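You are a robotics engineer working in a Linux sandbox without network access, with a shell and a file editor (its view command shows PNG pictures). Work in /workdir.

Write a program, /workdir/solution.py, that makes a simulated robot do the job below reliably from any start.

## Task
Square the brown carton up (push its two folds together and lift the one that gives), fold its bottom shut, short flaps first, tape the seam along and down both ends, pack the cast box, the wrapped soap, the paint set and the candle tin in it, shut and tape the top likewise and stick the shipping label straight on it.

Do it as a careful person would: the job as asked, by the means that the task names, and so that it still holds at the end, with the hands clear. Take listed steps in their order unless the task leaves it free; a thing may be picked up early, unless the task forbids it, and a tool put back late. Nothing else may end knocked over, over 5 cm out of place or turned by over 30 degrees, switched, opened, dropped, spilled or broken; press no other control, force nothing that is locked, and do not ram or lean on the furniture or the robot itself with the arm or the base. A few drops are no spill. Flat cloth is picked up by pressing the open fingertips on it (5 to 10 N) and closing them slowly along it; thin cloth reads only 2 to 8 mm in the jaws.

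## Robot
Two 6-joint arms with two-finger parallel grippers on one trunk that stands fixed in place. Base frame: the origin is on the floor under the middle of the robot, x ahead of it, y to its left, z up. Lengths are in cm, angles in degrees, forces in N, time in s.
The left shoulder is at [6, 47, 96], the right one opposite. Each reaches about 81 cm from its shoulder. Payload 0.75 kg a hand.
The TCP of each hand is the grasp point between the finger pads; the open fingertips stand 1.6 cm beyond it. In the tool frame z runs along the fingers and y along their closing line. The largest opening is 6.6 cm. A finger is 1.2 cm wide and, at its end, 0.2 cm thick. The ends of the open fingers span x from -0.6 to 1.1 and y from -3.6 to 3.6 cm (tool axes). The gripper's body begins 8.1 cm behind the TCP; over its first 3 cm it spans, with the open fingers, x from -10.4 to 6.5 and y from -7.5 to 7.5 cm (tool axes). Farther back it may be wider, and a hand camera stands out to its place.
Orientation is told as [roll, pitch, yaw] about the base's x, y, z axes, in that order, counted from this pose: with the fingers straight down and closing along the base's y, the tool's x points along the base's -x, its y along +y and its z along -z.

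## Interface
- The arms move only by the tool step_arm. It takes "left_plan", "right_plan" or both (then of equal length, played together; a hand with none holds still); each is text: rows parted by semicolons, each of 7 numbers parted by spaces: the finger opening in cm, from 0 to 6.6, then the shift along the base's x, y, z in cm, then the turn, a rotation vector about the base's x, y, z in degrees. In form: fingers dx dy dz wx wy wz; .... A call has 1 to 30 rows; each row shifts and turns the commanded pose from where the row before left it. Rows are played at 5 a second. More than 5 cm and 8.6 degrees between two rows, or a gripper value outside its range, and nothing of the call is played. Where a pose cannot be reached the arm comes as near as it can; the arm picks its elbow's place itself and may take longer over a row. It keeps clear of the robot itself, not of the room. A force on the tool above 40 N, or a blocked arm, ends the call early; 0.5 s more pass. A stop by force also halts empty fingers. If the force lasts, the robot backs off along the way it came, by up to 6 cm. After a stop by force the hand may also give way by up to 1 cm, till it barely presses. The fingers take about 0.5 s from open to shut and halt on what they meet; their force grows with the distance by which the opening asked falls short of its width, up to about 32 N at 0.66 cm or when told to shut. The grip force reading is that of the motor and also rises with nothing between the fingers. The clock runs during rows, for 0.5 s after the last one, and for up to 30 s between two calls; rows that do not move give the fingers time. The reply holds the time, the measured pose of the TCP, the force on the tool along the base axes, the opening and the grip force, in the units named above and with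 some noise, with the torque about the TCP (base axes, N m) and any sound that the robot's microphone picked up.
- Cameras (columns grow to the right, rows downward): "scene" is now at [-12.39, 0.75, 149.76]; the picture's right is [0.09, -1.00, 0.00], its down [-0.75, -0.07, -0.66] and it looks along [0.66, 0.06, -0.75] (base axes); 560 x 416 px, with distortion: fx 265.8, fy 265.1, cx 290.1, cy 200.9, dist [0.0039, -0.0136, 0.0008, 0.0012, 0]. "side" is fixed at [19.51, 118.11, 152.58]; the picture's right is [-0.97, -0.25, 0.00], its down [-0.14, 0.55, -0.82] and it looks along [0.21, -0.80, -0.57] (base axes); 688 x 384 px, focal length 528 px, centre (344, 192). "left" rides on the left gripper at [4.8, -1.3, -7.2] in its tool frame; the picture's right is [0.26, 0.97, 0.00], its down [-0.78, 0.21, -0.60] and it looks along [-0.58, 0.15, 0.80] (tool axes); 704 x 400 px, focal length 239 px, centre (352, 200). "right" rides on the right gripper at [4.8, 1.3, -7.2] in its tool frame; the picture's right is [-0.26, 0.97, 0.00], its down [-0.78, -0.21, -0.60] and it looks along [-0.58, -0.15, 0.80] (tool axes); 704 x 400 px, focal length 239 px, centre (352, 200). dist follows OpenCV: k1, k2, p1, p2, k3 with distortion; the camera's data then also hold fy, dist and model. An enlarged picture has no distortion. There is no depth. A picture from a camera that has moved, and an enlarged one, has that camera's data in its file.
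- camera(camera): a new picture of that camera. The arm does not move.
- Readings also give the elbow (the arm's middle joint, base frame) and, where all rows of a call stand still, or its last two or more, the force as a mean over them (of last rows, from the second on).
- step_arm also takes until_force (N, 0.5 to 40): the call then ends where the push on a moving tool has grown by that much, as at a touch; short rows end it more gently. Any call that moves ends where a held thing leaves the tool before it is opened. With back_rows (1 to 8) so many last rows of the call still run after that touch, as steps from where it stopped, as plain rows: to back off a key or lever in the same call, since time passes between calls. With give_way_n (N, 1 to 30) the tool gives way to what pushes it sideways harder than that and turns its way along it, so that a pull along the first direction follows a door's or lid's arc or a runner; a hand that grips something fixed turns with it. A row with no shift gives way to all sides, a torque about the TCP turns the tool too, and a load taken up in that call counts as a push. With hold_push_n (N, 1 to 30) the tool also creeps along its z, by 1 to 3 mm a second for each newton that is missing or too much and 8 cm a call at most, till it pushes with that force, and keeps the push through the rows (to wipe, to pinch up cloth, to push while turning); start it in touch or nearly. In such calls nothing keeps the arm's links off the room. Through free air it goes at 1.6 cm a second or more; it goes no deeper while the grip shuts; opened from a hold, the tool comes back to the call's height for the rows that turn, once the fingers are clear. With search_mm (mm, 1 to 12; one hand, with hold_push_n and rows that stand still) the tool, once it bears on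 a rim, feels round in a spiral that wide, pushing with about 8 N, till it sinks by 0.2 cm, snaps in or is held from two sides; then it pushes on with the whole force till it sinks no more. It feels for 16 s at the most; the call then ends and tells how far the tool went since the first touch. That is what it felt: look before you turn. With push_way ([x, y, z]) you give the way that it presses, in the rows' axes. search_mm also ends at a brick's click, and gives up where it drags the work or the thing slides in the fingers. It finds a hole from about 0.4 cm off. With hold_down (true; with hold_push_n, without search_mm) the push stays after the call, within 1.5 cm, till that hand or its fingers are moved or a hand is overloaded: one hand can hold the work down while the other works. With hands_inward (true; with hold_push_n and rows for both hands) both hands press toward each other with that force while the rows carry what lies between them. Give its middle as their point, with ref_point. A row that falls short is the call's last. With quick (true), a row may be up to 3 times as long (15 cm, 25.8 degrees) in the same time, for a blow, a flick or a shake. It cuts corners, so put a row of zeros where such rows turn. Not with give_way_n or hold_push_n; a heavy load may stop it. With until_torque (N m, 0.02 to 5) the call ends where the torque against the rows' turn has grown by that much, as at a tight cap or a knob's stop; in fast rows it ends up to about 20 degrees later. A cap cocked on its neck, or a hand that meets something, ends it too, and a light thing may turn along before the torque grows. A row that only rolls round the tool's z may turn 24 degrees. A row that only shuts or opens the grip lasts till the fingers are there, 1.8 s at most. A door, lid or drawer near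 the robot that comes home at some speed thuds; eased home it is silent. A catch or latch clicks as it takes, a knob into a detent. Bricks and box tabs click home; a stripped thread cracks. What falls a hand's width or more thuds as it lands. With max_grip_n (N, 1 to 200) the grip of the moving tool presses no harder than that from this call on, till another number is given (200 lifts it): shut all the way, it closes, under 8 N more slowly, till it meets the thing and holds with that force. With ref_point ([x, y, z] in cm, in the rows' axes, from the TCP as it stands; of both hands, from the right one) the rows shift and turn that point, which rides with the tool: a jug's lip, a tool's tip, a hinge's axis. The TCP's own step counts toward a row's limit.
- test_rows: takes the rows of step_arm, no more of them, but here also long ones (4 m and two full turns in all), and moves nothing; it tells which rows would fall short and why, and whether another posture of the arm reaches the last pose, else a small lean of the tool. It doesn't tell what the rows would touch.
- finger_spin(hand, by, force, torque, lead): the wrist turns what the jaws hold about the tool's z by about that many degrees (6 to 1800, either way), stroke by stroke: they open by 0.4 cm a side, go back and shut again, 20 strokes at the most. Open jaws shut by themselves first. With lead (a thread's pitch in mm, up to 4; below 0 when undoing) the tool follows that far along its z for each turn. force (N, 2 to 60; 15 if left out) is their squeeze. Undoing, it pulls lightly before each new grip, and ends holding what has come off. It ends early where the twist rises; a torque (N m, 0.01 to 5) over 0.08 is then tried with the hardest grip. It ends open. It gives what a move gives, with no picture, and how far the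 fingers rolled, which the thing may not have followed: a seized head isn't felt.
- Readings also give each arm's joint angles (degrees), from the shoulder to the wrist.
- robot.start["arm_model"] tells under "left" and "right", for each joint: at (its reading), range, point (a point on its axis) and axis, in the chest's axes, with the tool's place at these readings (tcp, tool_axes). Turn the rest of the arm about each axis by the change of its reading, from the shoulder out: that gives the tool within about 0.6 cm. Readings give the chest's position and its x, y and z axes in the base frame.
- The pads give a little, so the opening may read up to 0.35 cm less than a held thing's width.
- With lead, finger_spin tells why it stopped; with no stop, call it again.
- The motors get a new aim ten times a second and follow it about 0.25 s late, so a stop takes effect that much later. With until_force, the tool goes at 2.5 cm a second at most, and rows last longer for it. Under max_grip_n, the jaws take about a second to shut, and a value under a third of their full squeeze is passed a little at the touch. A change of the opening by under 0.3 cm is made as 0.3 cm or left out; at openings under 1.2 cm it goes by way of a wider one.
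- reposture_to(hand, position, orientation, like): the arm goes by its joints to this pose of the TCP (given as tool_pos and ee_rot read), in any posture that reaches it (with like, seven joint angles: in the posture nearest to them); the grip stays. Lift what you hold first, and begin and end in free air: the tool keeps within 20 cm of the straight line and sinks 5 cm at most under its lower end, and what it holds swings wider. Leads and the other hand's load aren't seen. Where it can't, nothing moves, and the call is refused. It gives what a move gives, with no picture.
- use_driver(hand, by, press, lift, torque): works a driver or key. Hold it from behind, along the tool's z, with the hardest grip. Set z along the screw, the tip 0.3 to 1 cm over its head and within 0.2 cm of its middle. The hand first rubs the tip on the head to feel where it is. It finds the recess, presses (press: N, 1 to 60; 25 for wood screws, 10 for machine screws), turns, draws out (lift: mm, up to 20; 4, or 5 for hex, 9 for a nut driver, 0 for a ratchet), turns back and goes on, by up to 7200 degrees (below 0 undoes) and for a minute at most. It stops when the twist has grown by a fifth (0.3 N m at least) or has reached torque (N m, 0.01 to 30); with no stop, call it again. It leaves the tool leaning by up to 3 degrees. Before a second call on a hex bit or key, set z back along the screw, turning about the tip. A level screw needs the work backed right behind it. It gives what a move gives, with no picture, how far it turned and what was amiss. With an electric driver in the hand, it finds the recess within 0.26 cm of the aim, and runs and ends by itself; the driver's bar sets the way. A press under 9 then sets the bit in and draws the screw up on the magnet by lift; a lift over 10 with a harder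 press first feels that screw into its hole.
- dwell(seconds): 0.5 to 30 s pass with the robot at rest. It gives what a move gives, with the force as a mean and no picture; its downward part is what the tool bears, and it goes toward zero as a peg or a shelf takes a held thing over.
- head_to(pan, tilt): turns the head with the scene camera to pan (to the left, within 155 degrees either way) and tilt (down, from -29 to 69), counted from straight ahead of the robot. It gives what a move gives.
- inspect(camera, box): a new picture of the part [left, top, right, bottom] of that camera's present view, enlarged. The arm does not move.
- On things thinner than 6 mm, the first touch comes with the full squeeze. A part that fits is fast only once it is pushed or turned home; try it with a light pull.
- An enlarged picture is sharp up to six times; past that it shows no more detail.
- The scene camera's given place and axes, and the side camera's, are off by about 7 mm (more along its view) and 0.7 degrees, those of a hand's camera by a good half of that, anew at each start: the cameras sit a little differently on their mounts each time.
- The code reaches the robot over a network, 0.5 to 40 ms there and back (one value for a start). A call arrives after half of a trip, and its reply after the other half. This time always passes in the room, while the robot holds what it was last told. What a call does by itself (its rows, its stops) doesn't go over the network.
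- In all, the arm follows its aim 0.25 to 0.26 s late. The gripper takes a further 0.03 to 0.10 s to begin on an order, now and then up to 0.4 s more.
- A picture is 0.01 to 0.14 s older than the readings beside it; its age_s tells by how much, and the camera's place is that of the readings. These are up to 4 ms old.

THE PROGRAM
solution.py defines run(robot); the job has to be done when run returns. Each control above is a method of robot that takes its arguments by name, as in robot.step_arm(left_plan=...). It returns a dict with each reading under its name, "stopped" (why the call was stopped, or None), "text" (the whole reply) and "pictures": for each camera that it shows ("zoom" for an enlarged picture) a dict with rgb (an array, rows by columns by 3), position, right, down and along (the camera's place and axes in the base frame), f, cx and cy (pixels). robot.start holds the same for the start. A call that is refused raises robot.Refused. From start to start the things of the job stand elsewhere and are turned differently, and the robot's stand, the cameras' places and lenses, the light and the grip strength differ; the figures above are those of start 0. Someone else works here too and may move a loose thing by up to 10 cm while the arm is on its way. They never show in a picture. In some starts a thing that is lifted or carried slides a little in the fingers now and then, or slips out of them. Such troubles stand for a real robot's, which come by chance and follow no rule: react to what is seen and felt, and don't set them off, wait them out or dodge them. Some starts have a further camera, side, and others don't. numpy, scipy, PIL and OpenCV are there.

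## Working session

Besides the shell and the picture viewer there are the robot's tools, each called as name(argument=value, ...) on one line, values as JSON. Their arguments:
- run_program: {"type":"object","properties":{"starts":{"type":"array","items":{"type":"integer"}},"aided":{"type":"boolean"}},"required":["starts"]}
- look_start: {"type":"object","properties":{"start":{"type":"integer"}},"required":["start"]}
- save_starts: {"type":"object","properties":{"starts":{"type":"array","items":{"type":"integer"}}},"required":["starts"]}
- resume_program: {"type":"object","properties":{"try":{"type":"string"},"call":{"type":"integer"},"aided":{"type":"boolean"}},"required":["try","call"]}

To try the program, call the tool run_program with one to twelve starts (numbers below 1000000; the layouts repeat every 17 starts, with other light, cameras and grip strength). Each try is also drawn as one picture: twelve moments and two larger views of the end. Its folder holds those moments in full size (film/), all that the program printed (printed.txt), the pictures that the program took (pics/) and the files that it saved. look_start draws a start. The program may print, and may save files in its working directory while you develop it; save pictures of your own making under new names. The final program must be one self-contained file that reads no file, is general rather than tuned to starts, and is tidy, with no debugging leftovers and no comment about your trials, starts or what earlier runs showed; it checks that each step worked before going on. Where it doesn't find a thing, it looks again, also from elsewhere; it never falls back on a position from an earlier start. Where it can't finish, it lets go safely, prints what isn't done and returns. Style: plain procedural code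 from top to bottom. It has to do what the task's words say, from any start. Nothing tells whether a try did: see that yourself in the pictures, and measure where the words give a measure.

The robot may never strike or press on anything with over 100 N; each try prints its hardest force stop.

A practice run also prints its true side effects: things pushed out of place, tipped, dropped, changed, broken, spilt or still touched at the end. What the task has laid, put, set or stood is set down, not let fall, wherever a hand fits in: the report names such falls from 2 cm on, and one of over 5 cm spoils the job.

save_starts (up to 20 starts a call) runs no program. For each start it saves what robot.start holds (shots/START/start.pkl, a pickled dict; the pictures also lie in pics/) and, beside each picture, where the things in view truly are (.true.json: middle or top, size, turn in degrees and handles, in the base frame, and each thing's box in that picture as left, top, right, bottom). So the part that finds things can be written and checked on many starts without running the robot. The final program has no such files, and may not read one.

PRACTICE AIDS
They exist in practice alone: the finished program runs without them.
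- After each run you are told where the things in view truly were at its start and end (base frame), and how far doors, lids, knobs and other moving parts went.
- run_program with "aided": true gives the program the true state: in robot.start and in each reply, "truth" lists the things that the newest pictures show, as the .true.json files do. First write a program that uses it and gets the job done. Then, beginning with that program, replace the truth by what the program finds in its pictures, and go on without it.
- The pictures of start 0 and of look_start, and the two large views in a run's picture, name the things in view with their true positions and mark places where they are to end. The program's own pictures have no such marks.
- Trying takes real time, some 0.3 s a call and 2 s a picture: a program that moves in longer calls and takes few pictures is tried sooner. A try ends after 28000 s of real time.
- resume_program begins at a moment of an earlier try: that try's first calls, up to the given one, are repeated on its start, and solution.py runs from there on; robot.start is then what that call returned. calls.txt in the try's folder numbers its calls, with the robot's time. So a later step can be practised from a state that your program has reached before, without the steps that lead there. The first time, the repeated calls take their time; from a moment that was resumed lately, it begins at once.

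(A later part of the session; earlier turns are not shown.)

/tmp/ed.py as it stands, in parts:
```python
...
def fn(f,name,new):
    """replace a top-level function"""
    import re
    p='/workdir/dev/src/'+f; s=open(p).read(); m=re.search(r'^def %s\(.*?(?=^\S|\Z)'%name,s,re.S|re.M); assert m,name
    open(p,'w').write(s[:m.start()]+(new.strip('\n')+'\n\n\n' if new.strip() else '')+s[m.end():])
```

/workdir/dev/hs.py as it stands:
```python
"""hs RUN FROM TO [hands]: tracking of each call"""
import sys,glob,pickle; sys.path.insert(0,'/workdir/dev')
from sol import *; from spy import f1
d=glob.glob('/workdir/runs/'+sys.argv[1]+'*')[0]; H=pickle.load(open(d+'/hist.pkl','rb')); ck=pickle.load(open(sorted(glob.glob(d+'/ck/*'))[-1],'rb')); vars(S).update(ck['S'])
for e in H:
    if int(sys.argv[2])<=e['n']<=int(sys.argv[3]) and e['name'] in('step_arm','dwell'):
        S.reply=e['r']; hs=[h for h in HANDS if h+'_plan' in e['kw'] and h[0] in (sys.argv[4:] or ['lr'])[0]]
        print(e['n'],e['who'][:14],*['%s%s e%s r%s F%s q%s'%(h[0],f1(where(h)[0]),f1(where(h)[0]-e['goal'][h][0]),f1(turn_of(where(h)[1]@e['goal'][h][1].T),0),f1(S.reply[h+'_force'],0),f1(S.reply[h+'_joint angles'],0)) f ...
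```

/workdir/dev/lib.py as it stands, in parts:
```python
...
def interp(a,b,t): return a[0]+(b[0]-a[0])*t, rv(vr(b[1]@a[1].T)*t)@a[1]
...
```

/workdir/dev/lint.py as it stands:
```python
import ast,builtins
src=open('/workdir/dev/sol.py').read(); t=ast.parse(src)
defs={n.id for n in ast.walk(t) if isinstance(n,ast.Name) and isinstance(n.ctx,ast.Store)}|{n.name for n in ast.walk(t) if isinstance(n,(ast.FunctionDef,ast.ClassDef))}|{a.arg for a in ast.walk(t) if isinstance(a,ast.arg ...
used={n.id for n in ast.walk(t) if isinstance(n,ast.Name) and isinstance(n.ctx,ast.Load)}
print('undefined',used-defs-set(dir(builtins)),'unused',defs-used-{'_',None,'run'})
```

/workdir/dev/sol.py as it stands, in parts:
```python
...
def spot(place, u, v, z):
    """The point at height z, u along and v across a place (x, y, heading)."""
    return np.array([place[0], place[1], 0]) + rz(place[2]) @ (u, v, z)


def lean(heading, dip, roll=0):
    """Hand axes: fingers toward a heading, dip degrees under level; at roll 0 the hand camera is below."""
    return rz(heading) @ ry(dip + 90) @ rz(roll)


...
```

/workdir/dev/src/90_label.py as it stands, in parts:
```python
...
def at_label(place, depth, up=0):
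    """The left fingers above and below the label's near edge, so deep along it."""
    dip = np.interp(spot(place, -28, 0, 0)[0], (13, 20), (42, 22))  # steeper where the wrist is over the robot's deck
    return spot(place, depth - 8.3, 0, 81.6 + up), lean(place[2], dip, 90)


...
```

```bash
cd /workdir; for s in 289 273 274 275 276 277 280 282 284 286 287 288; do echo "== $s"; tail -2 runs/091_start$s/log.txt | cut -c1-250; grep -c '^[0-9]* !' runs/091_start$s/log.txt; done; cat dev/src/10_base.py
```

```text
== 289
465   label [ 0.78 -0.38  1.04] 1.00 [43.9, -3.1, 84.0] -112.0 [ 42.09  -5.86 157.  ]
465 == END t=1034 wall=1891  | (39.1,-12.9,79.0) 157 90
0
== 273
539   label [ 0.12 -0.42  0.37] 1.00 [39.2, -8.6, 84.0] -103.0 [ 38.52 -11.35 167.  ]
539 == END t=1261 wall=2038  | (36.8,-18.8,79.0) 167 90
0
== 274
449   label [-0.24  0.06  0.  ] 1.00 [40.1, -4.1, 84.0] -112.0 [ 39.07  -7.11 158.  ]
449 == END t=1000 wall=1828  | (36.2,-14.2,79.0) 158 90
0
== 275
526   label [-0.5  -0.06 -1.77] 1.00 [41.7, -2.8, 84.0] -117.0 [ 40.65  -5.52 154.  ]
526 == END t=1177 wall=2044  | (37.3,-12.4,79.0) 154 90
0
== 276
464   label [0.3  0.14 0.86] 1.00 [30.8, 1.8, 84.0] -99.0 [ 29.93  -1.57 170.  ]
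464 == END t=1024 wall=1961  | (28.6,-9.1,79.0) 170 90
0
== 277
373   label [-0.24 -0.12 -0.54] 1.00 [39.8, -4.1, 84.0] -109.0 [ 38.96  -7.02 162.  ]
373 == END t=853 wall=1453  | (36.6,-14.3,79.0) 162 90
0
== 280
381   label [ 1.02 -0.06  0.  ] 1.00 [42.1, -5.0, 83.9] -112.0 [ 39.97  -8.01 158.  ]
381 == END t=836 wall=1454  | (37.1,-15.1,79.0) 158 90
0
== 282
532   label [-0.2  -0.56 -0.37] 1.00 [34.8, -18.7, 84.0] -123.0 [ 33.27 -20.88 147.  ]
532 == END t=1149 wall=1908 fbf=90 ftf=90 ktf=90 ltf=91 lw=90 | (29.1,-27.3,79.0) 147 90
0
== 284
484   on feeder [41.03 32.49 -3.03] 0.81
485 FAILED Trouble('I cannot take the label') fbf=90 kbf=90 lbf=90 ftf=90 ktf=90 ltf=90 lw=90 | (35.2,-15.6,79.0) 165 90 
0
== 286
373   label [0.2  0.36 0.  ] 1.00 [40.4, -3.1, 84.0] -108.0 [ 39.16  -6.52 162.  ]
373 == END t=866 wall=1525  | (36.8,-13.8,79.0) 162 90
0
== 287
454   label [-0.24  0.   -0.37] 1.00 [39.6, -7.6, 84.0] -105.0 [ 38.98 -10.71 165.  ]
454 == END t=1004 wall=1776  | (37.0,-18.1,79.0) 165 90
0
== 288
424   label [ 0.2   0.   -0.86] 1.00 [40.2, -3.2, 84.0] -109.0 [ 38.86  -6.22 162.  ]
424 == END t=947 wall=1660  | (36.5,-13.5,79.0) 162 90
0
"""Squares, closes, tapes, packs and labels a carton with two arms and the head camera."""
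from itertools import islice
from types import SimpleNamespace

import cv2
import numpy as np
from scipy.optimize import least_squares
from scipy.spatial.transform import Rotation

HANDS = ("left", "right")
SIDE = {"left": 1, "right": -1}
UP = np.array([0.0, 0.0, 1.0])
TABLE = 74.0
OPEN = 6.6

S = SimpleNamespace()  # all that the program has been told or has found out


class Trouble(Exception):
    """A step that cannot be finished."""


class Snag(Trouble):
    """The tape gun has caught on something or has slipped from the hand."""


# ---------------------------------------------------------------- geometry
def turn(vector):
    return Rotation.from_rotvec(np.radians(vector)).as_matrix()


def turn_of(R):
    return np.degrees(Rotation.from_matrix(R).as_rotvec())


def cos_sin(angle):
    return np.cos(np.radians(angle)), np.sin(np.radians(angle))


def rx(angle):
    c, s = cos_sin(angle)
    return np.array([[1, 0, 0], [0, c, -s], [0, s, c]])


def ry(angle):
    c, s = cos_sin(angle)
    return np.array([[c, 0, s], [0, 1, 0], [-s, 0, c]])


def rz(angle):
    c, s = cos_sin(angle)
    return np.array([[c, -s, 0], [s, c, 0], [0, 0, 1]])


def wrap(angle, period=360):
    return (angle + period / 2) % period - period / 2


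def spot(place, u, v, z):
    """The point at height z, u along and v across a place (x, y, heading)."""
    return np.array([place[0], place[1], 0]) + rz(place[2]) @ (u, v, z)


def lean(heading, dip, roll=0):
    """Hand axes: fingers toward a heading, dip degrees under level; at roll 0 the hand camera is below."""
    return rz(heading) @ ry(dip + 90) @ rz(roll)


def shifted(pose, by):
    return pose[0] + np.asarray(by, float), pose[1]


def raised(poses, cm):
    return {h: shifted(pose, cm * UP) for h, pose in poses.items()}


def backed(pose, cm):
    return shifted(pose, -cm * pose[1][:, 2])


# ---------------------------------------------------------------- the arms (a pose is fingertip, hand axes)
SHOULDER = {"left": np.array([6.0, 47, 96]), "right": np.array([6.0, -47, 96])}
UPPER_ARM, FOREARM = np.array([5.955, 0, 30.0]), 30.0
TCP_TO_TIP = np.array([0.25, 0, 1.6])
WRIST_TO_TIP = TCP_TO_TIP + (0, 0, 19.98)
LOWEST = np.array([-175, -104, 0, -175, 10, -175])
HIGHEST = np.array([175, 70, 166, 175, 126, 175])
PLAY = np.array([0.2, 0.82, 0.5, 0, 0, 0])  # how far each joint trails its aim
PARKED = {h: (np.array([27, 56 * SIDE[h], 104.0]), lean(0, 90)) for h in HANDS}


def forward(h, q):
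    s = -SIDE[h]
    R = rz(s * q[0]) @ ry(q[1])
    elbow = SHOULDER[h] + R @ UPPER_ARM
    R = R @ ry(q[2])
    wrist = elbow + R[:, 2] * FOREARM
    R = R @ rz(s * q[3]) @ ry(q[4]) @ rz(s * q[5])
    return wrist + R @ WRIST_TO_TIP, R


def inverse(h, pose):
    """Joint angles for a pose; one that is too far gives the stretched arm."""
    s, upper = -SIDE[h], np.linalg.norm(UPPER_ARM)
    w = pose[0] - pose[1] @ WRIST_TO_TIP - SHOULDER[h]
    bend = np.arccos(np.clip((w @ w - upper**2 - FOREARM**2) / (2 * upper * FOREARM), -1, 1))
    slant = np.arctan2(UPPER_ARM[0], UPPER_ARM[2])
    rise = np.arctan2(np.hypot(w[0], w[1]), w[2]) - np.arctan2(FOREARM * np.sin(bend), upper + FOREARM * np.cos(bend))
    q1, q2, q3 = np.degrees([np.arctan2(w[1], w[0]), rise - slant, bend + slant])
    M = (rz(q1) @ ry(q2 + q3)).T @ pose[1]
    q4, q5, q6 = np.degrees([np.arctan2(M[1, 2], M[0, 2]), np.arccos(np.clip(M[2, 2], -1, 1)),
                             np.arctan2(M[2, 1], -M[2, 0])])
    return np.array([s * q1, q2, q3, s * q4, q5, s * q6])


def stretch(h, pose):
    return np.linalg.norm(pose[0] - pose[1] @ WRIST_TO_TIP - SHOULDER[h])


def reach(h, pose):
    """Degrees that the joint nearest to its end has left in a pose; a cm that is left to stretch counts as four."""
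    q = inverse(h, pose) - S.zero[h]
    return min((q - LOWEST).min(), (HIGHEST - q).min(), 4 * (60.1 - stretch(h, pose)))


def read_joints(h):
    roll, pitch, yaw = S.reply[h + "_ee_rot"]
    R = rz(yaw) @ ry(pitch) @ rx(roll) @ ry(180)
    return inverse(h, (np.array(S.reply[h + "_tool_pos"]) + R @ TCP_TO_TIP, R))


def where(h):
    return forward(h, read_joints(h) + S.zero[h])


def opening(h):
    return S.reply[h + "_width"]


def behind(h):
    """From the commanded fingertip to the true one."""
    return where(h)[0] - S.goal[h][0]


def ask(control, **arguments):
    reply = getattr(S.robot, control)(**arguments)
    if "left_tool_pos" in reply:
        S.reply = {name: value for name, value in reply.items() if name != "pictures"}
    S.heard += "".join(line for line in reply["text"].splitlines() if line.startswith("heard"))
    return reply


def anchor(h):
    """Count the next rows from where the hand has come to rest."""
    S.goal[h] = where(h)
    S.aim[h] = forward(h, read_joints(h) + S.lag[h])


def rows_for(h, path):
    rows, q = [], inverse(h, S.goal[h])
    for pose in path:
        before, q = q, inverse(h, pose)
        S.lag[h] = np.clip(S.lag[h] + np.clip(8 * (q - before), -PLAY, PLAY), -PLAY, PLAY)
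        (p0, R0), (p1, R1) = S.aim[h], forward(h, q - S.zero[h] + S.lag[h])
        step = (p1 - R1 @ TCP_TO_TIP) - (p0 - R0 @ TCP_TO_TIP)
        rows.append(" ".join("%.3f" % v for v in (S.width[h], *step, *turn_of(R1 @ R0.T))))
        S.goal[h], S.aim[h] = pose, (p1, R1)
    return "; ".join(rows)


def play(paths, **options):
    """Play one pose a row for each hand; tells whether all rows ran."""
    count = max(len(path) for path in paths.values())
    paths = {h: path + [path[-1]] * (count - len(path)) for h, path in paths.items()}
    for part in np.array_split(np.arange(count), -(-count // 30)):
        plans = {h + "_plan": rows_for(h, [paths[h][i] for i in part]) for h in paths}
        reply = ask("step_arm", **plans, **options)
        if reply["stopped"] or "out of reach" in reply["text"]:
            for h in paths:
                S.lag[h] = np.zeros(6)
                anchor(h)
            return False
    return True


def press(left=None, right=None, cm=0.8, degrees=5, **options):
    """Straight lines through poses, counted from the last command, so that a push is kept."""
    stops = {h: [v] if isinstance(v, tuple) else v for h, v in zip(HANDS, (left, right)) if v is not None}
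    last, paths = {h: S.goal[h] for h in stops}, {h: [] for h in stops}
    for i in range(max(len(v) for v in stops.values())):
        ahead = {h: v[min(i, len(v) - 1)] for h, v in stops.items()}
        legs = {h: (ahead[h][0] - last[h][0], turn_of(ahead[h][1] @ last[h][1].T)) for h in stops}
        count = int(max(max(np.linalg.norm(d) / cm, np.linalg.norm(w) / degrees) for d, w in legs.values()) + 0.99)
        for h, (d, w) in legs.items():
            paths[h] += [(last[h][0] + d * t, turn(w * t) @ last[h][1]) for t in np.linspace(0, 1, max(count, 1) + 1)[1:]]
        last = ahead
    return play(paths, **options)


def move(left=None, right=None, cm=2.5, **options):
    """Straight lines through free air."""
    for h, stops in zip(HANDS, (left, right)):
        if stops is not None:
            anchor(h)
    return press(left, right, cm=cm, degrees=6, **options)


def arrive(**poses):
    """Move to poses and correct what is left."""
    for _ in range(3):
        move(**poses, cm=1.5)
        if max(np.linalg.norm(where(h)[0] - pose[0]) for h, pose in poses.items()) < 0.45:
            return True
    return False


def lift(cm, *hands):
    return press(**{h: shifted(S.goal[h], cm * UP) for h in hands}, cm=2)


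def back_off(ways):
    return move(**{h: shifted(where(h), way) for h, way in ways.items()})


def jaws(force=200, **widths):
    S.width.update(widths)
    return play({h: [S.goal[h]] * 2 for h in widths}, max_grip_n=force)


def per_hand(steps):
    """A list of {hand: pose} as {hand: list of poses}."""
    return {h: [step[h] for step in steps] for h in steps[0]}


# ---------------------------------------------------------------- keeping clear
def grid(xs, ys, zs):
    return np.array([(x, y, z) for x in xs for y in ys for z in zs], float)


HAND_BODY = np.vstack([grid((-2, 2), (-7.5, -4, 0, 4, 7.5), (-8.6, -11)), grid((4, 6.5), (-2, 2), (-9.7, -13)),
                       grid((-6.5, -9, -11.5), (-2.2, 2.2), (-11, -15)), grid((-3, 3), (-3, 3), (-16, -21, -25))])
ROOM = {"table": ((40, 0, 0), 200, 200, TABLE), "deck": ((-12.5, 0, 0), 30, 62, 83.0),
        "mast": ((-22, 0, 0), 5, 5, 150.0)}  # each a block: place, half length, half width, top


def hand_points(pose, width, load=()):
    fingers = [(x * (0.4 + 0.33 * d), y * (width / 2 + 0.2 + 0.3 * d), -d)
               for d in (0, 2.5, 5, 7.5) for x in (-1, 1) for y in (-1, 1)]
    return pose[0] + np.vstack([fingers, HAND_BODY, *load]) @ pose[1].T


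def clearance(points, blocks):
    gaps = [99.0]
    for place, half_length, half_width, top in blocks:
        local = np.abs((points - spot(place, 0, 0, 0)) @ rz(place[2]))
        gaps.append(np.max([local[:, 0] - half_length, local[:, 1] - half_width, points[:, 2] - top], axis=0).min())
    return min(gaps)


def apart(a, b):
    return np.linalg.norm(a[:, None] - b[None], axis=2).min()


def joint_path(h, poses):
    path = []
    for a, b in zip(poses, poses[1:]):
        qa, qb = inverse(h, a), inverse(h, b)
        fine = [forward(h, qa + (qb - qa) * t) for t in np.linspace(0, 1, 13)]
        size = max(max(np.linalg.norm(p[0] - o[0]) / 3.6, np.linalg.norm(turn_of(p[1] @ o[1].T)) / 7)
                   for o, p in zip(fine, fine[1:]))
        count = int(max(12 * size, np.abs(qb - qa).max() / 9)) + 1
        path += [forward(h, qa + (qb - qa) * t) for t in np.linspace(0, 1, count + 1)[1:]]
    return path


def route(h, goal, others):
    """The first of some ways to a pose that keeps clear of all things and of the other hand's points."""
    def room(pose):
        points = hand_points(pose, max(S.width[h], opening(h)), S.load[h])
        return min(clearance(points, S.blocks.values()), apart(points, others) - 2.5)

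    start, best = where(h), (-99, None)
    enough = min(2.5, room(start) - 0.3, room(goal) - 0.3)
    out = np.array([-0.4, SIDE[h], 0.6])
    detours = [(0 * UP, 0 * UP)] + [(a * d, b * d) for d in (5 * UP, 10 * UP, 8 * out, 16 * UP, 15 * out)
                                    for a, b in ((1, 0), (0, 1), (1, 1))]
    for middle in ([], [PARKED[h]]):
        for first, last in detours:
            poses = [start] + [shifted(start, first)] * bool(first.any()) + middle
            poses += [shifted(goal, last)] * bool(last.any()) + [goal]
            if all(reach(h, pose) > 8 for pose in poses[1:-1]):
                path = joint_path(h, poses)
                gap = min(room(pose) for pose in path)
                if gap >= enough:
                    return path
                best = max(best, (gap, path), key=lambda pair: pair[0])
    if best[0] < min(0, enough - 1):
        raise Trouble("the %s hand finds no free way" % h)
    return best[1]


def travel(**goals):
    """Bring the hands to poses by free ways, together where they cannot meet."""
    def points(h, pose):
        return hand_points(pose, S.width[h], S.load[h])

    paths = {}
    for h, other in (HANDS, HANDS[::-1]):
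        if h in goals:
            anchor(h)
            paths[h] = route(h, goals[h], points(other, goals.get(other) or where(other)))
    turns = [paths]
    if len(paths) == 2:
        count = max(len(path) for path in paths.values())
        both = {h: path + [path[-1]] * (count - len(path)) for h, path in paths.items()}
        if min(apart(points("left", a), points("right", b)) for a, b in zip(*both.values())) < 4:
            turns = [{"right": route("right", PARKED["right"], points("left", where("left")))},
                     {"left": paths["left"]}, {"right": joint_path("right", [PARKED["right"], goals["right"]])}]
    for part in turns:
        if not play(part):
            return False
    return True


def clear_of_trunk(h, pose):
    """Ask whether the arm would come down to a pose that is near the robot's trunk."""
    kept, path = (S.goal[h], S.aim[h], S.lag[h]), joint_path(h, [where(h), shifted(pose, (6, 0, 22))])
    rows = rows_for(h, path[::-4][::-1] + [shifted(pose, (-0.3, 0, -0.1))])
    S.goal[h], S.aim[h], S.lag[h] = kept
    return "robot's body" not in ask("test_rows", **{h + "_plan": rows})["text"]


def park(*hands):
    return travel(**{h: PARKED[h] for h in hands or HANDS if h not in S.busy})


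def put_back(h):
    """Set what a hand holds down where it was taken."""
    hold, height, least_opening = S.taken_from[h]
    for _ in range(3):
        if travel(**{h: shifted(hold, height * UP)}):
            break
    if opening(h) > least_opening:
        press(**{h: hold}, cm=1.6)
    jaws(**{h: OPEN})
    S.load[h] = []
    back_off({h: 9 * UP})
```

```bash
cd /workdir; python3 dev/hs.py 091_start284 440 449 l | cut -c1-220; grep -h "again feeder" runs/091_*/log.txt | cut -c1-100 | awk 'NR%2==0' | head -20; ls runs/091_start284/my | tail -12
```

```text
440 travel<come_to l(28.7,33.1,83.5) e(-0.0,-0.1,0.9) r(0,-1,0) F(-0,-1,3) q(63,-2,0,163,-98,45,67) kbf=90 ktf=90 | (35.2,-15.6,79.0) 165 90
443 arrive<take_la l(28.7,33.1,83.4) e(-1.5,0.0,1.6) r(0,-1,1) F(-1,-2,3) q(63,-1,0,163,-98,45,67) kbf=90 ktf=90 | (35.2,-15.6,79.0) 165 90
444 arrive<take_la l(28.7,33.2,83.4) e(-1.5,0.0,1.6) r(0,-1,1) F(-0,-1,3) q(63,-1,0,163,-98,45,67) kbf=90 ktf=90 | (35.2,-15.6,79.0) 165 90
445 arrive<take_la l(28.7,33.2,83.4) e(-1.5,0.1,1.6) r(0,-1,1) F(-1,-1,2) q(63,-1,0,163,-98,45,67) kbf=90 ktf=90 | (35.2,-15.6,79.0) 165 90
446 take_label<sti l(30.1,33.0,83.0) e(-4.1,0.1,1.4) r(0,-1,0) F(13,-1,0) q(58,1,0,162,-104,44,69) kbf=90 ktf=90 | (35.2,-15.6,79.0) 165 90
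447 jaws<take_labe l(30.0,33.1,83.0) e(-0.2,0.1,0.1) r(0,0,1) F(11,-2,-1) q(59,1,0,162,-102,44,68) kbf=90 ktf=90 | (35.2,-15.6,79.0) 165 90
448 take_label<sti l(23.7,33.4,85.6) e(-0.5,-0.1,-0.0) r(-0,1,-1) F(2,-5,-3) q(80,-14,0,166,-73,50,53) kbf=90 ktf=90 | (35.2,-15.6,79.0) 165 90
449 take_label<sti l(22.2,33.4,99.6) e(-0.5,-0.2,-0.0) r(-0,0,-1) F(2,-2,-4) q(87,-44,0,149,-46,78,10) ktf=90 | (35.2,-15.6,79.0) 165 90
510   again feeder [55.75 18.13 15.24] err [-0.05  0.73  1.24] 0.87
421   again feeder [54.3  21.92 -4.02] err [0.4  0.62 0.98] 0.93
499   again feeder [ 42.52  10.26 -35.52] err [-0.38  0.06  0.48] 0.94
429   again feeder [54.89 25.   -0.52] err [-0.21 -0.    0.48] 0.95
346   again feeder [50.41 23.2   0.42] err [0.31 0.2  0.42] 0.95
356   again feeder [ 51.09  20.59 -29.  ] err [-0.51  0.49  1.  ] 0.92
499   again feeder [51.7  10.68 16.87] err [-0.1  -0.52 -1.13] 0.92
503   again feeder [51.68 10.68 17.31] err [-0.12 -0.52 -0.69] 0.89
441   again feeder [40.91 32.49 -3.16] err [ 0.81  0.09 -0.16] 0.95
457   again feeder [40.91 32.49 -3.12] err [ 0.81  0.09 -0.12] 0.94
473   again feeder [40.97 32.49 -3.2 ] err [ 0.87  0.09 -0.2 ] 0.95
346   again feeder [ 54.87  28.55 -13.43] err [-0.03 -0.25 -0.43] 0.94
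426   again feeder [50.43 12.99 -0.06] err [ 0.33 -0.01 -0.06] 0.86
396   again feeder [ 52.95  25.4  -17.4 ] err [-0.75  0.3  -0.4 ] 0.95
435   again feeder [ 64.92  43.07 -12.03] err [-0.38 -0.03 -0.03] 0.94
468_z_named-view.pkl
468_z_named-view.png
471_z_named-view.pkl
471_z_named-view.png
473_z_named-view.pkl
473_z_named-view.png
474_z_named-view.pkl
474_z_named-view.png
483_z_named-view.pkl
483_z_named-view.png
484_z_named-view.pkl
484_z_named-view.png
```

```bash
cd /workdir; grep -n "feeder" dev/src/40_see.py dev/src/50_plan.py dev/src/85_pack.py | cut -c1-240; grep -h "on feeder\|^ *[0-9]* label l" runs/091_*/log.txt | cut -c1-140 | head -30
```

```text
dev/src/40_see.py:30:SHAPES["feeder"] = [("white", cuboid(11.4, 7.6, 81.5, 81.5, u=-2.6)), ("dark", cuboid(11.6, 11.8, TABLE, 81.4))]
dev/src/40_see.py:37:FOOTPRINTS["feeder"] = [(0, 0, 12, 11.8, 7.5), (-6, 0, 4.6, 7.6, 7.5)]
dev/src/40_see.py:264:LYING = {"feeder": (1, 0, 60), "tape gun": (-1, 30, 60), "paint set": (-1, 0, 90), "candle tin": (1, 0, 0),
511   on feeder [55.85 18.13 14.87] 0.99
514 label l e(0.1,-0.1,0.2) F(-11,6,14) w0.2 kbf=90 lbf=90 ftf=90 ktf=90 ltf=90 lw=90 | (36.8,-18.9,79.0) 167 90
422   on feeder [54.24 21.92 -4.02] 1.00
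425 label l e(0.2,-0.1,0.2) F(-12,8,15) w0.2 kbf=90 lbf=90 rbf=90 ktf=90 ltf=90 rtf=100 rw=90 | (36.5,-13.9,79.0) 160 90
500   on feeder [ 42.52  10.26 -35.84] 1.00
503 label l e(-0.1,-0.1,-0.0) F(-10,8,10) w0.2 fbf=90 kbf=90 rbf=90 ftf=90 ktf=90 rtf=98 rw=91 | (37.1,-12.8,79.0) 154 90
430   on feeder [54.99 25.   -0.89] 1.00
433 label l e(0.2,0.0,0.0) F(-11,4,10) w0.2 kbf=90 lbf=90 ftf=90 ktf=90 ltf=90 rtf=98 lw=91 | (28.6,-9.2,79.0) 170 90
347   on feeder [50.47 23.2   0.05] 1.00
350 label l e(0.1,0.1,0.4) F(-12,6,14) w0.1 fbf=90 kbf=90 lbf=90 ftf=90 ktf=90 ltf=90 lw=91 | (36.6,-14.3,79.0) 162 90
357   on feeder [ 51.09  20.59 -29.37] 1.00
360 label l e(0.2,0.1,0.3) F(-13,4,12) w0.3 fbf=90 kbf=90 lbf=90 ftf=91 ktf=91 ltf=103 lw=89 | (37.7,-14.6,79.0) 161 90
504   on feeder [51.72 10.68 17.31] 0.98
507 label l e(-0.1,-0.2,0.2) F(-9,4,12) w0.3 kbf=90 lbf=90 rbf=90 ktf=90 ltf=92 rtf=104 rw=90 | (29.2,-27.5,79.0) 147 90
442   on feeder [40.97 32.49 -3.36] 0.99
447 label l e(-0.2,0.1,0.1) F(11,-2,-1) w0.0 kbf=90 ktf=90 | (35.2,-15.6,79.0) 165 90
452   on feeder [41.07 32.49 -3.16] 0.81
458   on feeder [40.97 32.49 -3.32] 1.00
463 label l e(-0.0,0.0,-0.0) F(-1,0,2) w0.0 kbf=90 ktf=90 | (35.2,-15.6,79.0) 165 90
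468   on feeder [41.01 32.49 -2.9 ] 0.81
474   on feeder [40.97 32.49 -3.4 ] 0.99
479 label l e(0.0,-0.0,-0.0) F(-1,-2,3) w0.0 kbf=90 ktf=90 | (35.2,-15.6,79.0) 165 90
484   on feeder [41.03 32.49 -3.03] 0.81
347   on feeder [ 54.93  28.49 -13.63] 1.00
350 label l e(0.2,-0.2,0.4) F(-11,4,11) w0.0 kbf=90 rbf=90 ktf=90 ltf=90 rtf=98 rw=90 | (36.8,-13.9,79.0) 162 90
427   on feeder [50.43 12.99 -0.06] 1.00
430 label l e(0.1,-0.1,0.1) F(-12,10,14) w0.2 kbf=90 lbf=90 rbf=90 ktf=90 ltf=90 rtf=99 rw=91 | (37.0,-18.1,79.0) 165 90
397   on feeder [ 52.95  25.4  -17.4 ] 1.00
400 label l e(0.2,-0.1,0.4) F(-15,7,15) w0.0 kbf=90 lbf=90 ftf=90 ktf=90 ltf=90 lw=91 | (36.5,-13.5,79.0) 162 90
436   on feeder [ 64.92  43.13 -11.85] 1.00
```

```bash
cd /workdir/dev && cat > e_a.py <<'EOF'
from ed import *
fn('90_label.py','at_label','''def at_label(place, depth, up=0):
    """The left fingers above and below the label's near edge, so deep along it; steeper and higher over the robot's deck."""
    cramped = np.interp(spot(place, -28, 0, 0)[0], (13, 20), (1, 0))
    return spot(place, depth - 8.3, 0, 81.6 + up + cramped * min(1.5 - depth, 3)), lean(place[2], 22 + 20 * cramped, 90)
''')
EOF
python3 e_a.py; cd ..; ./build; cp -r dev/src dev/src_091; ls runs/091_start273/film; grep -c . runs/091_start273/log.txt
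```

```text
00_0s.png
01_34s.png
02_93s.png
03_139s.png
04_200s.png
05_285s.png
06_446s.png
07_620s.png
08_768s.png
09_902s.png
10_1115s.png
11_1261s.png
308
```

View /workdir/runs/091_start273/film.png

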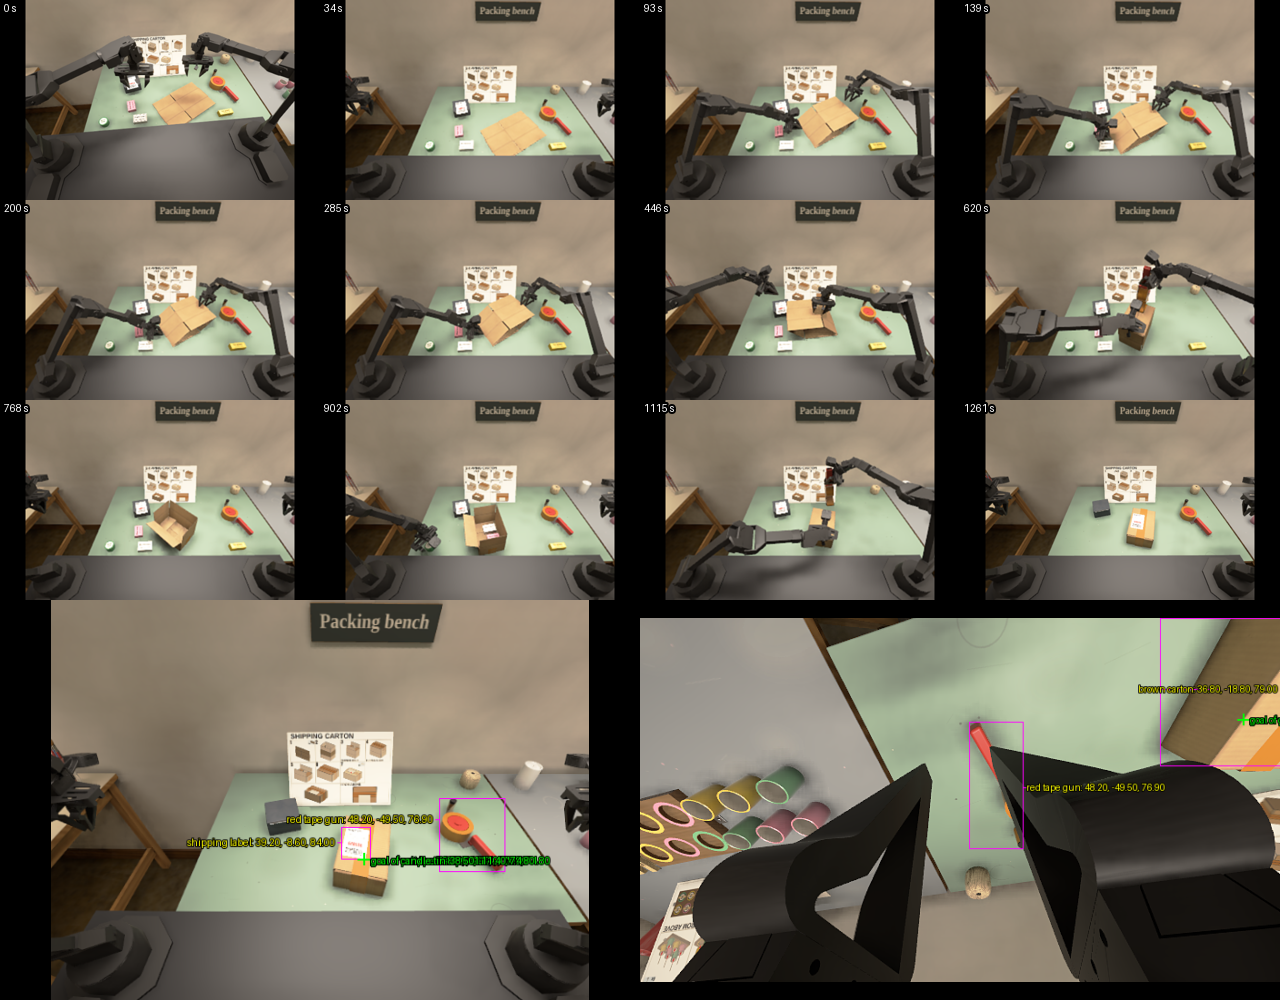

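```bash
cd /workdir; ./build final; python3 dev/lint.py; wc solution.py; grep -n "log(\|st(\|D\.\|open(\|pickle\|truth\|#dev" solution.py | grep -v "least(\|first(\|last(\|list(\|_list\|nearest(\|rest(" | head; python3 -c "import ast;ast.parse(open('solution.py').read())"; cat build
```

```text
final 2024 lines
undefined set() unused set()
 2024 11851 92170 solution.py
416:    image = cv2.GaussianBlur(np.log(picture["rgb"].astype(np.float32) + 20), (0, 0), blur)
535:    image = np.log(cv2.GaussianBlur(picture["rgb"].astype(np.float32), (0, 0), 1) + 8)
634:    return np.array([cv2.pointPolygonTest(hull, tuple(pixel), True) for pixel in project(picture, points)])
1355:HELD_GUN = (GUN - GRIP) @ GUN_IN_HAND.T - TCP_TO_TIP
1402:            R = rz(place[2]) @ ry(forward_lean) @ GUN_UPRIGHT @ turn((0, 2, 0) - share * S.slip[:3]) @ GUN_IN_HAND.T
1580:    image = np.log(cv2.GaussianBlur(picture["rgb"].astype(np.float32), (0, 0), 1.5) + 4)
1582:    def contrast(u, z):
1587:    return ([contrast(u, top) @ (1, 0, -1) > 0.28 for u in np.linspace(-10, 10, 15)]
1588:            + [np.abs(contrast(11.3, top - down)).max() > 0.055 for down in (1.5, 2.5)])
#!/usr/bin/env python3
"""build [final] | build [RUN STEP] [-u LAST]; lines ending in #dev are dropped from the final"""
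import sys,glob,pickle,os,re
os.chdir('/workdir'); a=sys.argv[1:]
src=''.join(open(f).read() for f in sorted(glob.glob('dev/src/*.py')))
clean=''.join(l for l in src.splitlines(True) if not l.rstrip().endswith('#dev')).rstrip()+'\n'
open('dev/sol.py','w').write(clean)
if a==['final']: open('solution.py','w').write(clean); compile(clean,'s','exec'); print('final',len(clean.splitlines()),'lines'); sys.exit()
until=None; resume=None; exp=''
if '-x' in a: i=a.index('-x'); exp=open(a[i+1]).read(); a=a[:i]+a[i+2:]
if '-u' in a: i=a.index('-u'); until=int(a[i+1]); a=a[:i]+a[i+2:]
if a:
    run=os.path.basename(sorted(glob.glob('runs/'+a[0]+('' if '_' in a[0] else '*')))[0]); resume=(run,int(a[1]))
    print('try',run,'call',pickle.load(open('runs/%s/ck/%02d.pkl'%resume,'rb'))['n'])
src+='\nimport sys; sys.path.insert(0,"/workdir/dev")\nfrom spy import log,st,D,flaps,drive\nexec(open("/workdir/dev/extra.py").read())\ndef run(robot): drive(robot,globals(),%r,%r)\n'%(resume,until)
src+=exp
compile(src,'s','exec'); open('solution.py','w').write(src)
```

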